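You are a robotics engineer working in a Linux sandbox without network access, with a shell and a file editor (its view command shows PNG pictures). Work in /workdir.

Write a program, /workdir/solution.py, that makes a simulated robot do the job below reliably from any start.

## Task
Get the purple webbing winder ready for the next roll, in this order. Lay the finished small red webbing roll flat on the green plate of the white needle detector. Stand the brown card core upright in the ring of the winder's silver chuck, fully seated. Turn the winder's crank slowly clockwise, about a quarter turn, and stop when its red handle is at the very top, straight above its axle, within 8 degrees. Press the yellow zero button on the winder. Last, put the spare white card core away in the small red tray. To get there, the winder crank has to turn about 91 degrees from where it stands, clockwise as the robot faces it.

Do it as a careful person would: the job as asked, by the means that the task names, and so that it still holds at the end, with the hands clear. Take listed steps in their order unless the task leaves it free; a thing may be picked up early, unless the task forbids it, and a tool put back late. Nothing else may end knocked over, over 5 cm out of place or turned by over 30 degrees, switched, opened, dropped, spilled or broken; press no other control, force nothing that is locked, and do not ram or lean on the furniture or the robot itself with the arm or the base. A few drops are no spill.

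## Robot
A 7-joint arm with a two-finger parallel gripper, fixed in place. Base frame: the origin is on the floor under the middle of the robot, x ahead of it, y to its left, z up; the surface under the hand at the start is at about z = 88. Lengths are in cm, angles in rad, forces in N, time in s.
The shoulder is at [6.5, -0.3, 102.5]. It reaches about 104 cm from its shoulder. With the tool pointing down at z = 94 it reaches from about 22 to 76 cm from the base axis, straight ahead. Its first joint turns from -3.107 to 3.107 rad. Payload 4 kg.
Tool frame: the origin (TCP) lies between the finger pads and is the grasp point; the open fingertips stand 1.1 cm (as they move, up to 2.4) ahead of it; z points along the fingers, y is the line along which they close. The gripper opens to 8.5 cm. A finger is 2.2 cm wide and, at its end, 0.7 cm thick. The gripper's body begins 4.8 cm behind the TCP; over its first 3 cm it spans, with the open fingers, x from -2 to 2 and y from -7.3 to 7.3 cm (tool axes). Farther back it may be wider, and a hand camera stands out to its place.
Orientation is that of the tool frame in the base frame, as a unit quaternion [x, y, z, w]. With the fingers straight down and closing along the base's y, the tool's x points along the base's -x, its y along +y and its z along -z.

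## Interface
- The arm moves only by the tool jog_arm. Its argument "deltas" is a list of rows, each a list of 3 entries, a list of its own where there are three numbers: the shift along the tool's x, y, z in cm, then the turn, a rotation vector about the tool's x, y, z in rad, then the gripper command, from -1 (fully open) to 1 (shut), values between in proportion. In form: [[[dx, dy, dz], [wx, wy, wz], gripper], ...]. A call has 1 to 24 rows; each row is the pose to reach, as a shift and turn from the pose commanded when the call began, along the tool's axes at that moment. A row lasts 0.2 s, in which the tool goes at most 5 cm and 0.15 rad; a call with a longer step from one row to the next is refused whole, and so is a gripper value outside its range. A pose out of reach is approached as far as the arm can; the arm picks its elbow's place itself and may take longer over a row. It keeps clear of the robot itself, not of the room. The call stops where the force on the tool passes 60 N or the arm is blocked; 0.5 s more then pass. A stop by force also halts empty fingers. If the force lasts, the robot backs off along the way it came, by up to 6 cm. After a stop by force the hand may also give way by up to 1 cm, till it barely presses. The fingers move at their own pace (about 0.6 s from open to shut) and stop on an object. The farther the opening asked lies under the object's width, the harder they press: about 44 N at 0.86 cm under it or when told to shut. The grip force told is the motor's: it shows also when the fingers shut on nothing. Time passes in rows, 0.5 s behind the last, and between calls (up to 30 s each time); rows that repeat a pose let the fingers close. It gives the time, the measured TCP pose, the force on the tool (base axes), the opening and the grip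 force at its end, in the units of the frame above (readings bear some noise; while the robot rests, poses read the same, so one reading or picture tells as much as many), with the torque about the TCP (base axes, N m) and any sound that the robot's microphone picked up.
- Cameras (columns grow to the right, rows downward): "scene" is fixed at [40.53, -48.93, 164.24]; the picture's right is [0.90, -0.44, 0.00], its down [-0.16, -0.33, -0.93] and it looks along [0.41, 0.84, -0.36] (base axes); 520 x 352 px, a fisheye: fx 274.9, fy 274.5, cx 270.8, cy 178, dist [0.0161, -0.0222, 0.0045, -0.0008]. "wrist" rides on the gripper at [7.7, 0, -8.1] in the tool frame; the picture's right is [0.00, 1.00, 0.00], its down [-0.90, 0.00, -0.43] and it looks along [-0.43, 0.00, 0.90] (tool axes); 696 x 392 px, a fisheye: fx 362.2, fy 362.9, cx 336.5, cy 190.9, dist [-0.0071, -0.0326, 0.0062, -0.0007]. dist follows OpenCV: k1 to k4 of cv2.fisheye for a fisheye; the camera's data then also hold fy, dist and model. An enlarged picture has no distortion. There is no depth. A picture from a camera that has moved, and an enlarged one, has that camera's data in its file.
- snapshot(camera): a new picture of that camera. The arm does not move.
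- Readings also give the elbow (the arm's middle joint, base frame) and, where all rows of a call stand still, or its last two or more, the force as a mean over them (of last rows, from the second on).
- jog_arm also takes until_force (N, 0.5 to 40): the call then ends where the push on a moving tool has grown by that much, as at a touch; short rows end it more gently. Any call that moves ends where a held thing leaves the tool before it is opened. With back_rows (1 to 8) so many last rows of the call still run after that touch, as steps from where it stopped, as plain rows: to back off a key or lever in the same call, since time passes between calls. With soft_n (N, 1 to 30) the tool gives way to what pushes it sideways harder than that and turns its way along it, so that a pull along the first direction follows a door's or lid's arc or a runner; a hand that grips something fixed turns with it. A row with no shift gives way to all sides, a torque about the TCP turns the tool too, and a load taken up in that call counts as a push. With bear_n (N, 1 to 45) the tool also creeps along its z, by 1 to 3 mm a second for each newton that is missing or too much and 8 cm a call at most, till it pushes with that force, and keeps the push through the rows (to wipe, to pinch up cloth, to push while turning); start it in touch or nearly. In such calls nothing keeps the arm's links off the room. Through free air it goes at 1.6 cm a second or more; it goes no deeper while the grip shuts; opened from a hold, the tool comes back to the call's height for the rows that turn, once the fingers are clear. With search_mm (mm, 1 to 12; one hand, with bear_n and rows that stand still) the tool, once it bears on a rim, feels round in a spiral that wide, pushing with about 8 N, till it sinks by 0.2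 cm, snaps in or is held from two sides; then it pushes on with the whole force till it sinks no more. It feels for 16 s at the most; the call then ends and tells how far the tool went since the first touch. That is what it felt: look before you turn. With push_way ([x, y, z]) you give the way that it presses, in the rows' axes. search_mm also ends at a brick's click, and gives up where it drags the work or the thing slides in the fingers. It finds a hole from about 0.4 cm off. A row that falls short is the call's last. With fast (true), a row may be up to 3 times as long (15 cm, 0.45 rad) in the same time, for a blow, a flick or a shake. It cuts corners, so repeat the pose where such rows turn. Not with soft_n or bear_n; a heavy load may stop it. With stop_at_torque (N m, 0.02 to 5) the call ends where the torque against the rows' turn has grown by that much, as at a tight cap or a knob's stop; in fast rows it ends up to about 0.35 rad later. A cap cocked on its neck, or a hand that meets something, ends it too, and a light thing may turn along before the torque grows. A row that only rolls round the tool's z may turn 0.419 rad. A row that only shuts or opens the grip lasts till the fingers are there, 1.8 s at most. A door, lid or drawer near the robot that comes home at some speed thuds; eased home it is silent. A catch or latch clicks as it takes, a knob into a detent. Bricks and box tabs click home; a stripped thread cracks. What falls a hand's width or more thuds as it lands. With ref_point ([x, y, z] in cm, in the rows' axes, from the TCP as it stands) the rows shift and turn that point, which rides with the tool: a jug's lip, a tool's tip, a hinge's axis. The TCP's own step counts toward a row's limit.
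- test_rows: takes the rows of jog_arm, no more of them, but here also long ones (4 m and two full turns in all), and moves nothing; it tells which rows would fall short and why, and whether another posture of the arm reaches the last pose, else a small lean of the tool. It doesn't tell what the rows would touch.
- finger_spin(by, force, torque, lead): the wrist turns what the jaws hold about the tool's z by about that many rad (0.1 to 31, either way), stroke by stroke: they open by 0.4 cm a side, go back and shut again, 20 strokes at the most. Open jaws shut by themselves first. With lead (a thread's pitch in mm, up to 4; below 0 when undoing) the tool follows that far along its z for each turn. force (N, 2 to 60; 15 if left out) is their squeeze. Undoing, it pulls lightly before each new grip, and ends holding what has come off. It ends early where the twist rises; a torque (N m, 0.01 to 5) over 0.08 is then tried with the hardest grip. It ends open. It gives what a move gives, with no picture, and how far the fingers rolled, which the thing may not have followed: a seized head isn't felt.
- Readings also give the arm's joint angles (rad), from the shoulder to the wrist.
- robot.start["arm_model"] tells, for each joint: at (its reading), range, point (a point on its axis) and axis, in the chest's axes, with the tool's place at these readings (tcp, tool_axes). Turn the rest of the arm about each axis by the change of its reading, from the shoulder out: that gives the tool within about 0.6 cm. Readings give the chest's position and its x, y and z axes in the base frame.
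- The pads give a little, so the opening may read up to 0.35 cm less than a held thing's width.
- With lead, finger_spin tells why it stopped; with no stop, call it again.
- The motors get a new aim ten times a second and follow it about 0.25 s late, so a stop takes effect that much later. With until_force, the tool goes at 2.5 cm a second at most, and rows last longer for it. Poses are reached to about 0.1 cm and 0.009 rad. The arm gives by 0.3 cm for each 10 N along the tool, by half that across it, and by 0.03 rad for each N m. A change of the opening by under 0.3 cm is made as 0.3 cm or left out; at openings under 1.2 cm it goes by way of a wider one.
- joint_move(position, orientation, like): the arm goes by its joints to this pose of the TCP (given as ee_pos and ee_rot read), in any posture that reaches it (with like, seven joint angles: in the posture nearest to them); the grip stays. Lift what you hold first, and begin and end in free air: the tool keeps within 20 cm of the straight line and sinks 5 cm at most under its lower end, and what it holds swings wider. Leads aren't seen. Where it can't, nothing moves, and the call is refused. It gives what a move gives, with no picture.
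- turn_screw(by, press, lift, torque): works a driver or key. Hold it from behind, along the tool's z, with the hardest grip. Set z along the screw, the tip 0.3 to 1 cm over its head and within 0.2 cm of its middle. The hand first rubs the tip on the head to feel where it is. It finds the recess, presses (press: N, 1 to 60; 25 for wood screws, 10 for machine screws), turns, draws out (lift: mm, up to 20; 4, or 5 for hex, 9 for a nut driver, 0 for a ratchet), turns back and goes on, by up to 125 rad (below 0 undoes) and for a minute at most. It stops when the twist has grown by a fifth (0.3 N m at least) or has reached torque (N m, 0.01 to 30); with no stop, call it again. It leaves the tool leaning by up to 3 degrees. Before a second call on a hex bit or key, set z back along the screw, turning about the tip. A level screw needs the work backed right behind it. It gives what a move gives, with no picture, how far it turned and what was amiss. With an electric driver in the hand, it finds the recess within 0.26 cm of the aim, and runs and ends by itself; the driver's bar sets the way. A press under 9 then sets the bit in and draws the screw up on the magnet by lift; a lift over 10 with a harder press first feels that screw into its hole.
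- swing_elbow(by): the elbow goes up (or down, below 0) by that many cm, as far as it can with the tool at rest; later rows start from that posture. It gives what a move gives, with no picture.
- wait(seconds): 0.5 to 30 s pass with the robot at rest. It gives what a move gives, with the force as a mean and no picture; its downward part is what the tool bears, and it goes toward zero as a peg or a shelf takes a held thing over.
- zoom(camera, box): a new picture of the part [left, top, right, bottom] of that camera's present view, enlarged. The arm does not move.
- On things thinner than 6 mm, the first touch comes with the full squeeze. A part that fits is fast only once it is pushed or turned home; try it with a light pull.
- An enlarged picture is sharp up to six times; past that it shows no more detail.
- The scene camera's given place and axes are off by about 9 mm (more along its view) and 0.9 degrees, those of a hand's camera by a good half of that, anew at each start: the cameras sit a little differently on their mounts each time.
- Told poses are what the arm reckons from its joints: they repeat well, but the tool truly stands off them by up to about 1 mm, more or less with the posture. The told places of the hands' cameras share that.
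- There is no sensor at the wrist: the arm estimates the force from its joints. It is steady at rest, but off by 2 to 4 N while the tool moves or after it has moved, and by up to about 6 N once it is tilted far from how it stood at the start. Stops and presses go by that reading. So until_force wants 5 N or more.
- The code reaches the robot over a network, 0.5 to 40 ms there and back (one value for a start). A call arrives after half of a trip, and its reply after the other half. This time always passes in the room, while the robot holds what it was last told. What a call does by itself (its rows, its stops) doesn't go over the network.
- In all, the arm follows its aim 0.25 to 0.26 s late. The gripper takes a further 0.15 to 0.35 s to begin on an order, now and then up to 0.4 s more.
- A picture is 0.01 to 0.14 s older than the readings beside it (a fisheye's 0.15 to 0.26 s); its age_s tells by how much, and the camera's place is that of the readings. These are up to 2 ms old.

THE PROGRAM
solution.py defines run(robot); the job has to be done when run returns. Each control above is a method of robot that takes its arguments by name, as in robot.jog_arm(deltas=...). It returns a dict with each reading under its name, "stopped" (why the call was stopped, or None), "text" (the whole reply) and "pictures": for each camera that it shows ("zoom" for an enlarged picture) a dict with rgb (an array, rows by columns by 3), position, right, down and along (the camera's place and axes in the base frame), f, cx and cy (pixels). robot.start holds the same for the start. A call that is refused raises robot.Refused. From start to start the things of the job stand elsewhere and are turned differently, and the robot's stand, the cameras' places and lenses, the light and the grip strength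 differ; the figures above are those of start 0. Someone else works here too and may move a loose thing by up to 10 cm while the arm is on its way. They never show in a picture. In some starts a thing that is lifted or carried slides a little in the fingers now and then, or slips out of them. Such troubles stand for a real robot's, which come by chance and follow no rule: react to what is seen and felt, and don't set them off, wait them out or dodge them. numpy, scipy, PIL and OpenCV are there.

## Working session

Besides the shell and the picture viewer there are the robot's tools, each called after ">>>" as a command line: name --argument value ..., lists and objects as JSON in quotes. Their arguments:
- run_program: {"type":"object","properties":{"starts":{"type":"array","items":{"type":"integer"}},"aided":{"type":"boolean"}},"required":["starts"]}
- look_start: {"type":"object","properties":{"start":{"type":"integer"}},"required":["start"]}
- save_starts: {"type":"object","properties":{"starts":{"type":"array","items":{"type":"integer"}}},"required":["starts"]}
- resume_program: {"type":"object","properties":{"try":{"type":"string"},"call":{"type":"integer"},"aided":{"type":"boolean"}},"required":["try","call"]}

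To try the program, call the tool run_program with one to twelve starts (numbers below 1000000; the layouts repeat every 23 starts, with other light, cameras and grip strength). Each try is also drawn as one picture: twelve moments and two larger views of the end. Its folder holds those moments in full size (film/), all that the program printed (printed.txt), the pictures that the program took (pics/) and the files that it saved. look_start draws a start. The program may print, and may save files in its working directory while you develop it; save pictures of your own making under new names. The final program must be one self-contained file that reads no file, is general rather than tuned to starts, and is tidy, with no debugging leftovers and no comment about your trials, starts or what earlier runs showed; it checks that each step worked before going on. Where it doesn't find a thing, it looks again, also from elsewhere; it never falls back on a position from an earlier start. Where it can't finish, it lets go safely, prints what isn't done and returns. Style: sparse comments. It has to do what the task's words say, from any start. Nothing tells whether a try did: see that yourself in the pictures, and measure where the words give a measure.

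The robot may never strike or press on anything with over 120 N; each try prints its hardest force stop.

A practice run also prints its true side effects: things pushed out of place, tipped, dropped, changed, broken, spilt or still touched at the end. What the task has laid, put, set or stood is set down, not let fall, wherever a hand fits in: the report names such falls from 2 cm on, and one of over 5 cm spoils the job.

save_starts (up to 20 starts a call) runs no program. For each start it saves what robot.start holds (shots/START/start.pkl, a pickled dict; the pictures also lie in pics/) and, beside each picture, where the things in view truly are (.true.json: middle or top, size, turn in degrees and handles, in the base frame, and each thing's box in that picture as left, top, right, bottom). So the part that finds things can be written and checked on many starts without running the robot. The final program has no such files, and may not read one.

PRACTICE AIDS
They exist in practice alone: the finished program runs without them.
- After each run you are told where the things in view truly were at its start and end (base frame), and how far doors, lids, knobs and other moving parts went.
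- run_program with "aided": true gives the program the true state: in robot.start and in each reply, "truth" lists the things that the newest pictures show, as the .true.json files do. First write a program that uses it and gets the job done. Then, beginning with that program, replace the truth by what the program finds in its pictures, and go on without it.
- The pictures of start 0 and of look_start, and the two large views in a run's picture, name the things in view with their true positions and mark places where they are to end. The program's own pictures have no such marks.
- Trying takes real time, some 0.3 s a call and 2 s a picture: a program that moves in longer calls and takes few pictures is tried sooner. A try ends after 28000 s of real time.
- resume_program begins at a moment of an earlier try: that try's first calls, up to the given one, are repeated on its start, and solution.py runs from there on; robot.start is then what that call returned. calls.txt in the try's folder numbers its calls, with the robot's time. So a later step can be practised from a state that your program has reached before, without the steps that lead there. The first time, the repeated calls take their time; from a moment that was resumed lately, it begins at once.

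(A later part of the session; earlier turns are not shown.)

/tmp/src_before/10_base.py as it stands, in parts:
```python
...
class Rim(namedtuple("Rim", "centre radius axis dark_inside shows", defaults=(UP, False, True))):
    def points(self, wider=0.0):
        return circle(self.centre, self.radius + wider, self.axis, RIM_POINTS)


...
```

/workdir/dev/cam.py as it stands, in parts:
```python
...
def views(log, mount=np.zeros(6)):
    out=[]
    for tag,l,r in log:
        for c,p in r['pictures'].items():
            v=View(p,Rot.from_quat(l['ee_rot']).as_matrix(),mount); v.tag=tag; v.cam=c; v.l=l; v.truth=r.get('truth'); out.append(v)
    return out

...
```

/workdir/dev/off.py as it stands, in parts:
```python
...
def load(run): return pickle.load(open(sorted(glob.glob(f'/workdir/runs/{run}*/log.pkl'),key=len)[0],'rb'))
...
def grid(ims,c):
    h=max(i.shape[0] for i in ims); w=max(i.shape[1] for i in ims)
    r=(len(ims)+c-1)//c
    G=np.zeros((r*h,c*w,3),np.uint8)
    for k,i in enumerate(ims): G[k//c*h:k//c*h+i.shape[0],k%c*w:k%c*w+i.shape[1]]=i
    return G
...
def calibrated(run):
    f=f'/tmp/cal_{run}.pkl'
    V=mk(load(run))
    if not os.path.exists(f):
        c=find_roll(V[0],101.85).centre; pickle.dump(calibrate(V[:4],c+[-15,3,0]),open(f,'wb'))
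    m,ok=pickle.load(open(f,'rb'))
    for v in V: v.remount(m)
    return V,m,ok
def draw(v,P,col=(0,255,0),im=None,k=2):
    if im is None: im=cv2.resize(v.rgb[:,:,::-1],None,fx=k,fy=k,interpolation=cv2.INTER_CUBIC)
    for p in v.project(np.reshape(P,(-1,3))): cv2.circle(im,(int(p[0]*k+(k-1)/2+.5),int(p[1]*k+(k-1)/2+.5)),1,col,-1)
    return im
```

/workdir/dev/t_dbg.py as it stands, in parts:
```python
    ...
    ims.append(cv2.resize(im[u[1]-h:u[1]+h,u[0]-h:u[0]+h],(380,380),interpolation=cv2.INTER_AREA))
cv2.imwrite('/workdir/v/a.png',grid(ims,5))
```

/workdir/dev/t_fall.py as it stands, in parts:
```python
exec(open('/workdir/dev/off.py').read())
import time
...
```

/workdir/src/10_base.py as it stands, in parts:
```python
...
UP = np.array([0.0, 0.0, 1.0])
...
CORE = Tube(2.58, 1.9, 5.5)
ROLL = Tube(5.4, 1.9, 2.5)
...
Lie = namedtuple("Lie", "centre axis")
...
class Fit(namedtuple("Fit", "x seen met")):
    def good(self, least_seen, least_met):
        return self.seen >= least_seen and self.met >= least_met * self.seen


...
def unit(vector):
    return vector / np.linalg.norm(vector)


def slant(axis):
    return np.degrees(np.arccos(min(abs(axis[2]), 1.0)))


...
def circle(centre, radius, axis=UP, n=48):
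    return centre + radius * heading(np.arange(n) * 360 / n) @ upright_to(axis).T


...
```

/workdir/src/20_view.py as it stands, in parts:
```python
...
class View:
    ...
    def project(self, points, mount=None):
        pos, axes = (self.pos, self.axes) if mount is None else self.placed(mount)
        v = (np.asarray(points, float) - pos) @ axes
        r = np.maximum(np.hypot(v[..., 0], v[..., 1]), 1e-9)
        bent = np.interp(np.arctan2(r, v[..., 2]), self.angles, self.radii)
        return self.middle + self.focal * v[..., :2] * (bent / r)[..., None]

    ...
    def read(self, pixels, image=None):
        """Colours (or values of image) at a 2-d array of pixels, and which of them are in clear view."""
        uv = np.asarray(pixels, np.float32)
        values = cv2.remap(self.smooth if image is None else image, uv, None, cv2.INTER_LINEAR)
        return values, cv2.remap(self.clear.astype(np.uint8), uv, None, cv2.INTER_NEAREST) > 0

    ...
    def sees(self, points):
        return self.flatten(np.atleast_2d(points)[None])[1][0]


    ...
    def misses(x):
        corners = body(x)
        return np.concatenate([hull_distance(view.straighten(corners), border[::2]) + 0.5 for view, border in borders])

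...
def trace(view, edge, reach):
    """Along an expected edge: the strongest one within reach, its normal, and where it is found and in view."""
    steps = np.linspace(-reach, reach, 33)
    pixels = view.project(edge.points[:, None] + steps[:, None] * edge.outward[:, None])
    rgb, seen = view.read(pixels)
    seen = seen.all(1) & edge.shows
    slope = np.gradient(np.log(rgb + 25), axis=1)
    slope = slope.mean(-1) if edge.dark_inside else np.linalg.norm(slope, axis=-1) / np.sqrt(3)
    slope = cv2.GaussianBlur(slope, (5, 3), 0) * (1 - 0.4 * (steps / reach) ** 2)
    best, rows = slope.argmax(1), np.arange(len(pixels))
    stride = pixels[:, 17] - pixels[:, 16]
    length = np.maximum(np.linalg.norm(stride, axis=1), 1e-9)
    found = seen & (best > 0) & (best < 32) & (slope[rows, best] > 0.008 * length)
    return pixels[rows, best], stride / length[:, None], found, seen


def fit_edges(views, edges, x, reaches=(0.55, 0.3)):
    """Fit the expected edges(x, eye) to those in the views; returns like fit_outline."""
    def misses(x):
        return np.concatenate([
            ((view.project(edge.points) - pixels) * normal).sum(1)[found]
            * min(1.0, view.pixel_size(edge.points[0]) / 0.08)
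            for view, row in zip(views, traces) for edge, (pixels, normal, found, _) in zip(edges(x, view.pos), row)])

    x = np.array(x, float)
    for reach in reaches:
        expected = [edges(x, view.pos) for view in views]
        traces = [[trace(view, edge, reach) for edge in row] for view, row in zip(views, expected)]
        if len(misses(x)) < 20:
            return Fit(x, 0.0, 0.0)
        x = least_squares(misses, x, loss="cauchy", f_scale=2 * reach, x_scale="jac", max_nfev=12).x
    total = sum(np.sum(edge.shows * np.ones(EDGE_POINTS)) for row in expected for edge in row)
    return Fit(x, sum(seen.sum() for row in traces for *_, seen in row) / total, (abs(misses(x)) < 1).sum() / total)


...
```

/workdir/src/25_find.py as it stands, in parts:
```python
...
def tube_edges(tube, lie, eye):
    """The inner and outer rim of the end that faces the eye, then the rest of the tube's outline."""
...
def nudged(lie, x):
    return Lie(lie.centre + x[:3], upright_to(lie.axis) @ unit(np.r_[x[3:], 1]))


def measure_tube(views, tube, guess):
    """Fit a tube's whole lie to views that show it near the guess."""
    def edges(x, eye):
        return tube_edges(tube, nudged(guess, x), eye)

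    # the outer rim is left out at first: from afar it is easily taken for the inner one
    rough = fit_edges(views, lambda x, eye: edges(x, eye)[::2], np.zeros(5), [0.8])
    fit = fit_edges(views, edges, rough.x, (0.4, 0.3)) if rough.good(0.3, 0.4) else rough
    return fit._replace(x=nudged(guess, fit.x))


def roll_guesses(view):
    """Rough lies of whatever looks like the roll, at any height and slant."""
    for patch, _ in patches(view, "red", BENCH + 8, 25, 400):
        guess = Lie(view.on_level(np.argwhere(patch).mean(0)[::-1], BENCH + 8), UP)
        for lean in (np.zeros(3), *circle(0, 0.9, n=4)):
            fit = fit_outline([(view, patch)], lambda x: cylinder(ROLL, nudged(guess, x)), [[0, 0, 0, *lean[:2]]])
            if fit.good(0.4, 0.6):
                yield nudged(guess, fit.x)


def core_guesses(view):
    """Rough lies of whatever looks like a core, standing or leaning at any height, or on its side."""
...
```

```bash
cd /workdir && python - <<'EOF'
s=open('src/20_view.py').read()
s=s.replace('''        if len(misses(x)) < 20:
            return Fit(x, 0.0, 0.0)
        x = least_squares(misses, x, loss="cauchy", f_scale=2 * reach, x_scale="jac", max_nfev=12).x
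''','''        gaps = misses(x)
        if len(gaps) < 20:
            return Fit(x, 0.0, 0.0)
        slopes = np.array([misses(x + 0.01 * d) - gaps for d in np.eye(len(x))]) / 0.01
        step = np.zeros(len(x))
        for scale in reach * np.array([12, 6, 4, 3, 3]):
            weighted = slopes / (1 + ((gaps + step @ slopes) / scale) ** 2)
            step = -np.linalg.solve(weighted @ slopes.T + 8 * np.eye(len(x)), weighted @ gaps)
        x = x + step
''')
s=s.replace("def fit_edges(views, edges, x, reaches=(0.55, 0.3)):","def fit_edges(views, edges, x, reaches=(0.55, 0.4, 0.3)):")
open('src/20_view.py','w').write(s)
s=open('src/25_find.py').read()
s=s.replace("unit(np.r_[x[3:], 1]))","unit(np.r_[x[3:], 5]))").replace("circle(0, 0.9, n=4)","circle(0, 4.5, n=4)")
s=s.replace("np.zeros(5), [0.8])","np.zeros(5), (0.9, 0.8, 0.6))").replace("rough.x, (0.4, 0.3))","rough.x, (0.45, 0.35, 0.3))")
open('src/25_find.py','w').write(s)
EOF
export OMP_NUM_THREADS=1; python dev/t_fall.py w 013_start1 013_start3 013_start4 013_start5 013_start7; python dev/t_fall.py b 013_start4 013_start1 013_start5; python dev/t_fall.py r 013_start3 013_start7 013_start9
```

```text
1 16 w 1.5s g15 e0.1 s25/25 0.98/0.96  PAIR 
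1 17 w 1.4s g22 e0.2 s25/25 0.93/1.00  PAIR e0.1 s25/25 0.90/0.98
1 18 w 1.5s g21 e0.3 s27/25 0.98/1.00 | e1.5 s31/25 0.94/1.00  PAIR e0.3 s25/25 0.90/1.00 | e0.3 s25/25 0.90/1.00
1 19 w 0.8s g3 e1.5 s55/25 0.81/0.97  PAIR e0.2 s26/25 0.87/1.00 | e2.1 s69/25 0.55/0.96
3 16 w 2.6s g69 e0.4 s10/7 0.94/1.00 | e1.2 s28/7 0.78/1.00  PAIR 
3 17 w 1.7s g32 e0.1 s6/7 0.84/1.00  PAIR e0.2 s6/7 0.83/1.00 | e0.2 s6/7 0.82/1.00
3 18 w 2.7s g82 e0.1 s6/7 0.97/1.00  PAIR e0.2 s6/7 0.96/1.00 | e0.1 s6/7 0.94/1.00
3 19 w 2.7s g79 e0.1 s6/7 0.94/1.00  PAIR e0.1 s6/7 0.95/1.00 | e0.1 s6/7 0.93/1.00
4 16 w 1.7s g30 e0.1 s27/26 0.92/1.00  PAIR 
4 17 w 3.0s g85 e0.2 s26/26 0.93/1.00  PAIR e0.1 s26/26 0.76/1.00
4 18 w 3.3s g99 e0.1 s27/26 0.89/1.00  PAIR e0.1 s27/26 0.89/1.00 | e0.1 s27/26 0.64/1.00
4 19 w 2.4s g70   PAIR 
5 20 w 2.3s g48 e0.5 s11/0 0.96/1.00  PAIR 
5 21 w 2.2s g56 e0.2 s0/0 0.96/1.00  PAIR e0.2 s1/0 0.92/1.00
5 22 w 1.8s g27 e0.2 s1/0 0.96/1.00  PAIR e0.2 s1/0 0.97/1.00 | e0.2 s1/0 0.89/1.00
5 23 w 1.3s g41 e0.3 s2/0 0.91/0.73  PAIR e0.2 s1/0 0.95/0.86 | e0.2 s1/0 0.94/0.86
7 16 w 1.8s g23   PAIR 
7 17 w 1.7s g20   PAIR 
7 18 w 1.5s g13 e0.3 s88/90 0.99/1.00  PAIR 
7 19 w 1.3s g16   PAIR 
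4 11 b 1.2s g10 e0.4 s89/90 1.00/0.68  PAIR 
4 12 b 1.0s g6   PAIR 
4 13 b 1.4s g23 e33.0 s86/0 0.82/1.00 | e0.2 s87/90 0.81/1.00  PAIR e0.2 s86/90 0.50/0.84
4 14 b 1.3s g22 e0.1 s87/90 0.94/1.00  PAIR e0.2 s90/90 0.88/1.00 | e0.3 s88/90 0.95/0.84
1 11 b 1.3s g14   PAIR 
1 12 b 1.7s g27 e22.4 s84/0 0.79/1.00 | e16.5 s86/0 0.79/1.00  PAIR 
1 13 b 1.0s g8 e0.2 s1/0 0.99/1.00 | e1.7 s40/0 0.93/1.00  PAIR 
1 14 b 0.9s g9 e0.2 s0/0 0.96/1.00  PAIR e0.3 s2/0 0.97/1.00 | e0.3 s2/0 0.97/1.00
5 12 b 1.6s g21   PAIR 
5 13 b 1.6s g20   PAIR 
5 14 b 0.9s g0   PAIR 
5 15 b 1.1s g12   PAIR 
3 6 r 0.5s g5 e0.2 s15/10 0.91/0.97  PAIR 
3 7 r 0.9s g0   PAIR 
3 8 r 1.4s g6 e0.2 s11/10 0.97/1.00  PAIR e0.1 s12/10 0.94/0.99
3 9 r 0.7s g5 e0.2 s10/10 0.93/1.00  PAIR e0.1 s12/10 0.94/1.00 | e0.1 s12/10 0.91/0.99
7 6 r 0.7s g2 e0.2 s1/0 0.88/0.90  PAIR 
7 7 r 1.2s g4 e0.2 s1/0 0.94/0.88  PAIR e0.1 s0/0 0.88/0.88
7 8 r 0.7s g1   PAIR 
7 9 r 1.2s g3 e15.9 s54/0 0.85/1.00  PAIR 
9 6 r 0.7s g4 e0.3 s1/0 0.90/1.00  PAIR 
9 7 r 1.1s g4 e0.3 s3/0 0.80/0.79  PAIR e0.3 s2/0 0.86/0.89
9 8 r 0.5s g0   PAIR 
9 9 r 0.4s g3   PAIR 
```

```bash
cd /workdir && cat > dev/t_dbg2.py <<'EOF'
exec(open('/workdir/dev/off.py').read())
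ims=[]
for run,i,p in (('013_start1',11,[44.5,13.2,90.75]),('013_start1',12,[44.5,13.2,90.75]),('013_start5',12,[46,41.5,90.75]),('013_start5',13,[46,41.5,90.75])):
    V,m,ok=calibrated(run); v=V[i]; p=np.array(p)
    g=min((g for g in core_guesses(v) if slant(g.axis)<1),key=lambda g:np.linalg.norm(g.centre-p))
    def edges(x,eye): return tube_edges(CORE,nudged(g,x),eye)
    x=np.zeros(5); print(run,i,g.centre-p)
    for reach,sl in [(r,slice(None,None,2)) for r in (0.9,0.8,0.6)]+[(r,slice(None)) for r in (0.45,0.35,0.3)]:
        im=cv2.resize(v.rgb[:,:,::-1],None,fx=3,fy=3,interpolation=cv2.INTER_CUBIC)
        for e in edges(x,v.pos)[sl]:
            px,n,found,seen=trace(v,e,reach)
            if seen.any(): draw(v,e.points[seen],(255,0,0),im,3)
            for q in px[found]: cv2.circle(im,(int(q[0]*3+1.5),int(q[1]*3+1.5)),1,(0,255,0),-1)
        h=150; u=(3*v.project(p+UP)).clip([h,h],[2088-h,1176-h]).astype(int); ims.append(im[u[1]-h:u[1]+h,u[0]-h:u[0]+h])
        f=fit_edges([v],lambda x,eye:edges(x,eye)[sl],x,[reach]); x=f.x; print('  ',nudged(g,x).centre-p,'%.0f %.2f %.2f'%(slant(nudged(g,x).axis),f.met,f.seen),end='')
    print()
cv2.imwrite('/workdir/v/a.png',grid(ims,6))
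EOF
python dev/t_dbg2.py
```

```text
013_start1 11 [-0.07  0.12  0.5 ]
   [-0.06  0.17 -0.91] 3 0.22 0.72   [-0.27  0.33 -1.55] 7 0.35 0.72   [-0.37  0.57 -2.1 ] 13 0.58 0.69   [-0.43  0.69 -2.63] 15 0.42 0.71   [-0.41  0.7  -2.78] 15 0.45 0.71   [-0.38  0.68 -2.93] 14 0.47 0.72
013_start1 12 [-0.3   0.72  0.5 ]
   [-0.65  1.26 -1.24] 29 0.07 0.82   [-0.45  0.67 -1.64] 22 0.44 0.76   [-0.36  0.59 -1.93] 21 0.48 0.81   [-0.35  0.55 -1.64] 18 0.32 0.87   [-0.56  0.86 -0.8 ] 21 0.40 0.86   [-0.52  0.82 -0.71] 20 0.41 0.87
013_start5 12 [-0.65  0.59  0.5 ]
   [-1.01  0.96 -0.97] 24 0.43 1.00   [-0.66  0.6  -1.74] 21 0.51 1.00   [-0.58  0.48 -2.1 ] 20 0.58 1.00   [-0.56  0.43 -1.94] 17 0.51 1.00   [-0.63  0.49 -1.44] 16 0.53 1.00   [-0.65  0.52 -1.21] 16 0.59 1.00
013_start5 13 [-0.68  0.6   0.5 ]
   [-0.08 -0.03 -0.13] 0 0.97 1.00   [-0.17 -0.    0.08] 1 0.99 1.00   [-0.18  0.02  0.12] 0 0.99 1.00   [-0.12 -0.02 -0.12] 0 0.95 1.00   [-0.11 -0.03 -0.16] 0 0.98 1.00   [-0.1  -0.04 -0.17] 0 0.98 1.00
```

View /workdir/v/a.png

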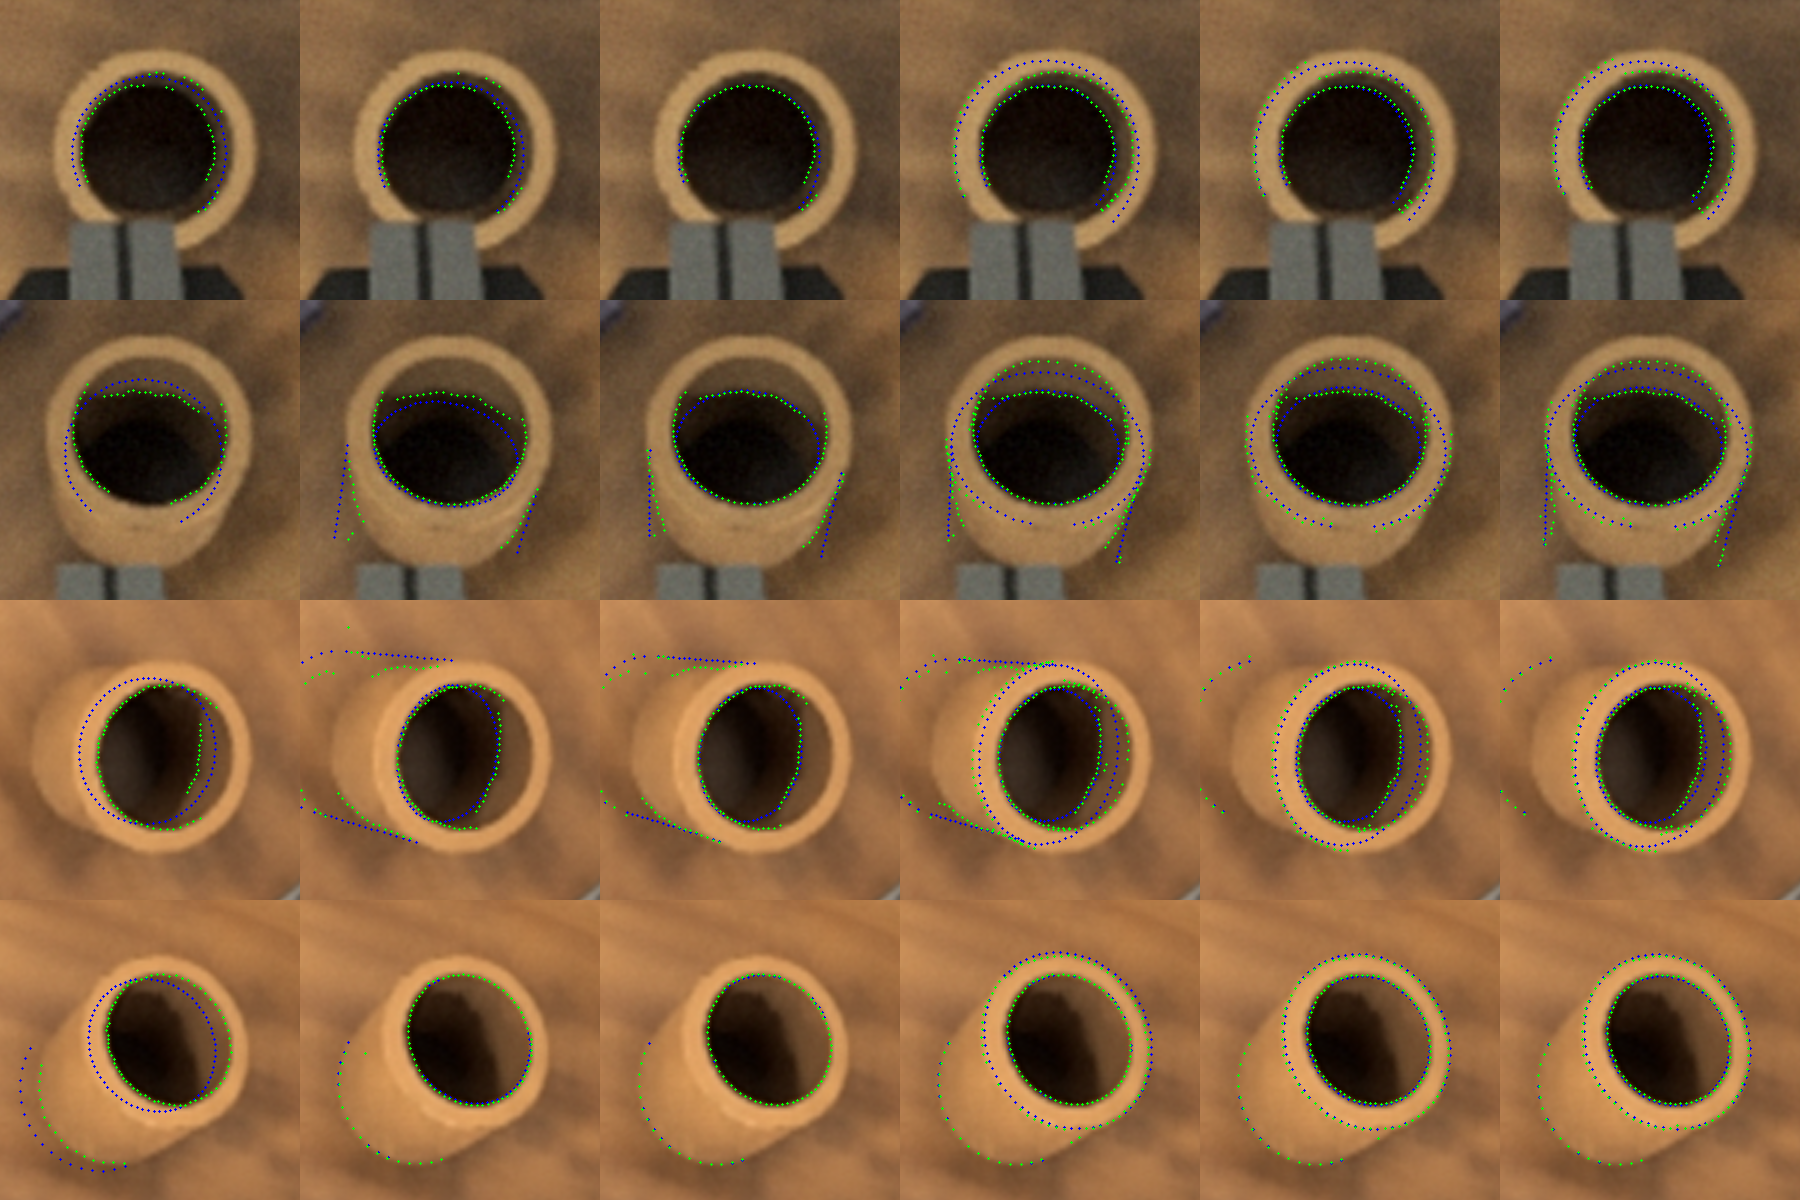

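```bash
cd /workdir && cat > dev/bench_make.py <<'EOF'
exec(open('/workdir/dev/off.py').read())
cases=[]
for run in ['013_start%d'%s for s in (1,2,3,4,5,7,9)]+['012_start%d'%s for s in (24,25,26,27,28,30)]:
    V,m,ok=calibrated(run)
    for i,v in enumerate(V):
        T=[t for t in v.truth if t['name']=='card core' and 17<np.linalg.norm(np.array(t['centre'])-v.pos)<38 and np.linalg.norm(np.array(t['centre'])-v.tool.pos)>6 and v.sees(circle(np.array(t['centre'])+1.5*UP,2.3)).mean()>0.85]
        if not T or (run[:3]=='012' and i%2): continue
        G=list(core_guesses(v))
        for t in T:
            cases.append((run,i,np.array(t['centre']),t['tilt'],[g for g in G if np.linalg.norm(g.centre-t['centre'])<3.5]))
pickle.dump([(r,i,p,tl,[tuple(g) for g in G]) for r,i,p,tl,G in cases],open('/tmp/cases.pkl','wb')); print(len(cases))
EOF
cat > dev/bench.py <<'EOF'
exec(open('/workdir/dev/off.py').read())
from multiprocessing import Pool
cases=pickle.load(open('/tmp/cases.pkl','rb'))
VV={r:calibrated(r)[0] for r in {c[0] for c in cases}}
def variant(k):
    def mt(views,tube,guess):
        edges=lambda x,eye: tube_edges(tube,nudged(guess,x),eye)
        if k==0: return measure_tube(views,tube,guess)
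        lying=not edges(np.zeros(5),views[0].pos)[0].shows
        r1={1:(0.55,0.45),2:(0.7,0.5),3:(0.55,0.55,0.45),4:()}[k]
        x=np.zeros(5)
        if lying: x=fit_edges(views,edges,x,(0.9,0.8,0.6)).x
        elif r1: x=np.r_[fit_edges(views,lambda x,eye:edges(np.r_[x,0,0],eye),np.zeros(3),r1).x,0,0]
        f=fit_edges(views,edges,x,(0.5,0.4,0.35,0.3) if r1 else (0.55,0.5,0.45,0.4,0.35,0.3))
        return f._replace(x=nudged(guess,f.x))
    return mt
def one(a):
    k,(run,i,p,tl,G)=a; v=VV[run][i]
    F=[variant(k)([v],CORE,Lie(*g)) for g in G]
    F=[f for f in F if f.good(0.5,0.72)]
    if not F: return 0
    f=max(F,key=lambda f:f.met)
    return 1 if np.linalg.norm(f.x.centre-p)<1.2 and abs(slant(f.x.axis)-tl)<15 else -1
with Pool(2) as P:
    for k in map(int,sys.argv[1:]):
        R=np.array(P.map(one,[(k,c) for c in cases])); tl=np.array([c[3] for c in cases])
        print(k,*['%s ok %d wrong %d of %d;'%(n,(R[m]==1).sum(),(R[m]==-1).sum(),m.sum()) for n,m in (('up',tl<5),('lean',(tl>=5)&(tl<60)),('lying',tl>=60))], 'no guess',sum(not c[4] for c in cases))
EOF
export OMP_NUM_THREADS=1; time python dev/bench_make.py; time python dev/bench.py 0 1 2 3 4
```

```text
105
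0 up ok 75 wrong 1 of 87; lean ok 10 wrong 1 of 11; lying ok 3 wrong 0 of 7; no guess 6
1 up ok 65 wrong 4 of 87; lean ok 10 wrong 0 of 11; lying ok 3 wrong 0 of 7; no guess 6
2 up ok 68 wrong 2 of 87; lean ok 10 wrong 0 of 11; lying ok 3 wrong 0 of 7; no guess 6
3 up ok 65 wrong 3 of 87; lean ok 10 wrong 0 of 11; lying ok 3 wrong 0 of 7; no guess 6
4 up ok 62 wrong 4 of 87; lean ok 10 wrong 0 of 11; lying ok 3 wrong 1 of 7; no guess 6
real	1m34.490s
user	1m33.459s
sys	0m1.268s

real	1m1.425s
user	1m49.021s
sys	0m1.494s
```

```bash
cd /workdir && python - <<'EOF'
s=open('src/20_view.py').read()
s=s.replace('''    slope = np.gradient(np.log(rgb + 25), axis=1)
    slope = slope.mean(-1) if edge.dark_inside else np.linalg.norm(slope, axis=-1) / np.sqrt(3)
''','''    if edge.dark_inside:  # squared, so that a shadow within the hole counts for less than its rim
        light = rgb.mean(-1) ** 2 + 1
        slope = np.gradient(light, axis=1) / (2 * light.max(1, keepdims=True))
    else:
        slope = np.linalg.norm(np.gradient(np.log(rgb + 25), axis=1), axis=-1) / np.sqrt(3)
''')
open('src/20_view.py','w').write(s)
EOF
export OMP_NUM_THREADS=1; python dev/bench.py 0 2; python - <<'EOF'
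import pickle
for c in pickle.load(open('/tmp/cases.pkl','rb')):
    if not c[4] or c[3]>60: print(c[:4],len(c[4]))
EOF
```

```text
0 up ok 70 wrong 3 of 87; lean ok 11 wrong 0 of 11; lying ok 3 wrong 0 of 7; no guess 6
2 up ok 66 wrong 4 of 87; lean ok 10 wrong 0 of 11; lying ok 3 wrong 0 of 7; no guess 6
('013_start2', 18, array([ 55.3,  30.2, 105.8]), 0) 0
('013_start4', 13, array([31.4, 48.1, 90.6]), 90) 6
('013_start4', 14, array([31.4, 48.1, 90.6]), 90) 6
('013_start4', 15, array([31.4, 48.1, 90.6]), 90) 0
('013_start7', 16, array([36.1, 32.4, 90.6]), 90) 6
('013_start7', 17, array([36.1, 32.4, 90.6]), 90) 0
('013_start7', 18, array([36.1, 32.4, 90.6]), 90) 6
('013_start7', 19, array([36.1, 32.4, 90.6]), 90) 6
('013_start9', 5, array([41.4, 36.4, 90.7]), 0) 0
('012_start28', 10, array([40.3, 30.1, 90.7]), 0) 0
('012_start28', 12, array([40.3, 30.1, 90.7]), 0) 0
```

```bash
cd /workdir && python - <<'EOF'
s=open('src/20_view.py').read()
i=s.index("    if edge.dark_inside:  # squared");j=s.index("    slope = cv2.GaussianBlur(slope, (5, 3), 0)")
s=s[:i]+'''    slope = np.gradient(np.log(rgb + 25), axis=1)
    slope = slope.mean(-1) if edge.dark_inside else np.linalg.norm(slope, axis=-1) / np.sqrt(3)
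'''+s[j:]
open('src/20_view.py','w').write(s)
EOF
cat > dev/t_hand.py <<'EOF'
exec(open('/workdir/dev/off.py').read())
ims=[]; rng=np.random.default_rng(0)
for run in ['012_start%d'%s for s in (24,25,26,27,28,30)]:
    V,m,ok=calibrated(run)
    for i,v in enumerate(V):
        if not (0.5<v.opening<1.5 or 3.4<v.opening<4.1): continue
        tube=CORE if v.opening<2 else ROLL
        t=min((t for t in v.truth if t['name'] in('card core','small webbing roll')),key=lambda t:np.linalg.norm(t['centre']-v.tool.pos))
        p=np.array(t['centre'])+0.03*UP; out=[]
        for d in (0,0.4,0.9):
            f=measure_tube([v],tube,Lie(p+d*UP,UP)); out.append('%s s%.0f %.2f/%.2f'%((f.x.centre-p)@v.tool.axes,slant(f.x.axis),f.met/max(f.seen,.01),f.seen))
        print(run[9:],i,'core' if tube==CORE else 'roll',t['tilt'],*out)
        if len(ims)<6:
            im=v.rgb[:,:,::-1].copy()
            for e in tube_edges(tube,f.x,v.pos):
                px,n,found,seen=trace(v,e,0.3)
                if seen.any(): draw(v,e.points[seen],(255,0,0),im,1)
            ims.append(im[60:,100:600])
cv2.imwrite('/workdir/v/a.png',grid(ims,3))
EOF
python dev/t_hand.py
```

```text
24 6 roll 0 [ 0.26 -0.21 -0.54] s7 0.72/0.54 [ 0.25 -0.16 -0.46] s6 0.80/0.53 [0.16 0.09 0.02] s0 0.81/0.58
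24 10 core 0 [0.06 0.06 0.02] s1 0.99/0.46 [0.07 0.06 0.01] s1 0.98/0.47 [0.06 0.06 0.02] s1 0.99/0.46
24 20 core 0 [ 0.04  0.02 -0.01] s0 0.88/0.45 [ 0.04  0.03 -0.  ] s0 0.88/0.45 [0.04 0.03 0.  ] s0 0.88/0.45
25 6 roll 1 [-0.03  0.06  0.14] s1 0.90/0.59 [-0.03  0.05  0.13] s1 0.87/0.60 [ 0.04 -0.08 -0.1 ] s3 0.82/0.58
25 10 core 0 [-0.08 -0.1   0.19] s1 0.99/0.46 [-0.08 -0.1   0.17] s1 0.99/0.46 [-0.08 -0.11  0.19] s1 0.99/0.46
25 20 core 1 [ 0.02 -0.02  0.12] s1 0.95/0.46 [ 0.02 -0.01  0.12] s1 0.95/0.46 [ 0.03 -0.01  0.11] s1 0.95/0.46
26 6 roll 0 [ 0.17 -0.22 -0.15] s17 0.63/0.57 [ 0.16 -0.23 -0.07] s17 0.65/0.57 [ 0.12 -0.16 -0.19] s4 0.62/0.63
26 10 core 0 [-0.01  0.04  0.02] s1 0.97/0.44 [ 0.01  0.05 -0.02] s1 0.98/0.44 [ 0.01  0.04 -0.  ] s1 0.98/0.44
26 20 core 1 [ 0.06 -0.05 -0.03] s0 0.82/0.44 [ 0.06 -0.05 -0.02] s1 0.80/0.44 [ 0.05 -0.05 -0.02] s1 0.77/0.43
27 6 roll 0 [ 0.34 -0.34 -0.59] s7 0.74/0.58 [ 0.31 -0.27 -0.42] s5 0.79/0.58 [ 0.31 -0.4  -0.76] s10 0.69/0.55
28 6 roll 1 [ 0.24 -0.22 -0.47] s3 0.76/0.54 [ 0.23 -0.2  -0.47] s3 0.79/0.54 [ 0.21 -0.16 -0.42] s3 0.84/0.53
28 10 core 0 [-0.01 -0.11 -0.06] s1 0.99/0.46 [-0.01 -0.11 -0.06] s1 0.98/0.46 [-0.   -0.11 -0.07] s1 0.98/0.46
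28 20 core 1 [ 0.08 -0.08  0.14] s1 0.94/0.48 [ 0.08 -0.08  0.15] s1 0.94/0.48 [ 0.08 -0.08  0.15] s1 0.94/0.48
30 6 roll 1 [0.09 0.06 0.11] s1 0.87/0.56 [0.09 0.05 0.11] s1 0.87/0.56 [0.1  0.02 0.09] s1 0.85/0.56
30 10 core 0 [0.01 0.03 0.04] s1 0.98/0.44 [0.01 0.03 0.03] s1 0.98/0.44 [0.01 0.03 0.03] s1 0.98/0.44
30 20 core 0 [ 0.06 -0.02 -0.01] s1 0.96/0.45 [ 0.06 -0.02 -0.01] s1 0.96/0.45 [ 0.06 -0.02 -0.02] s1 0.96/0.45
```

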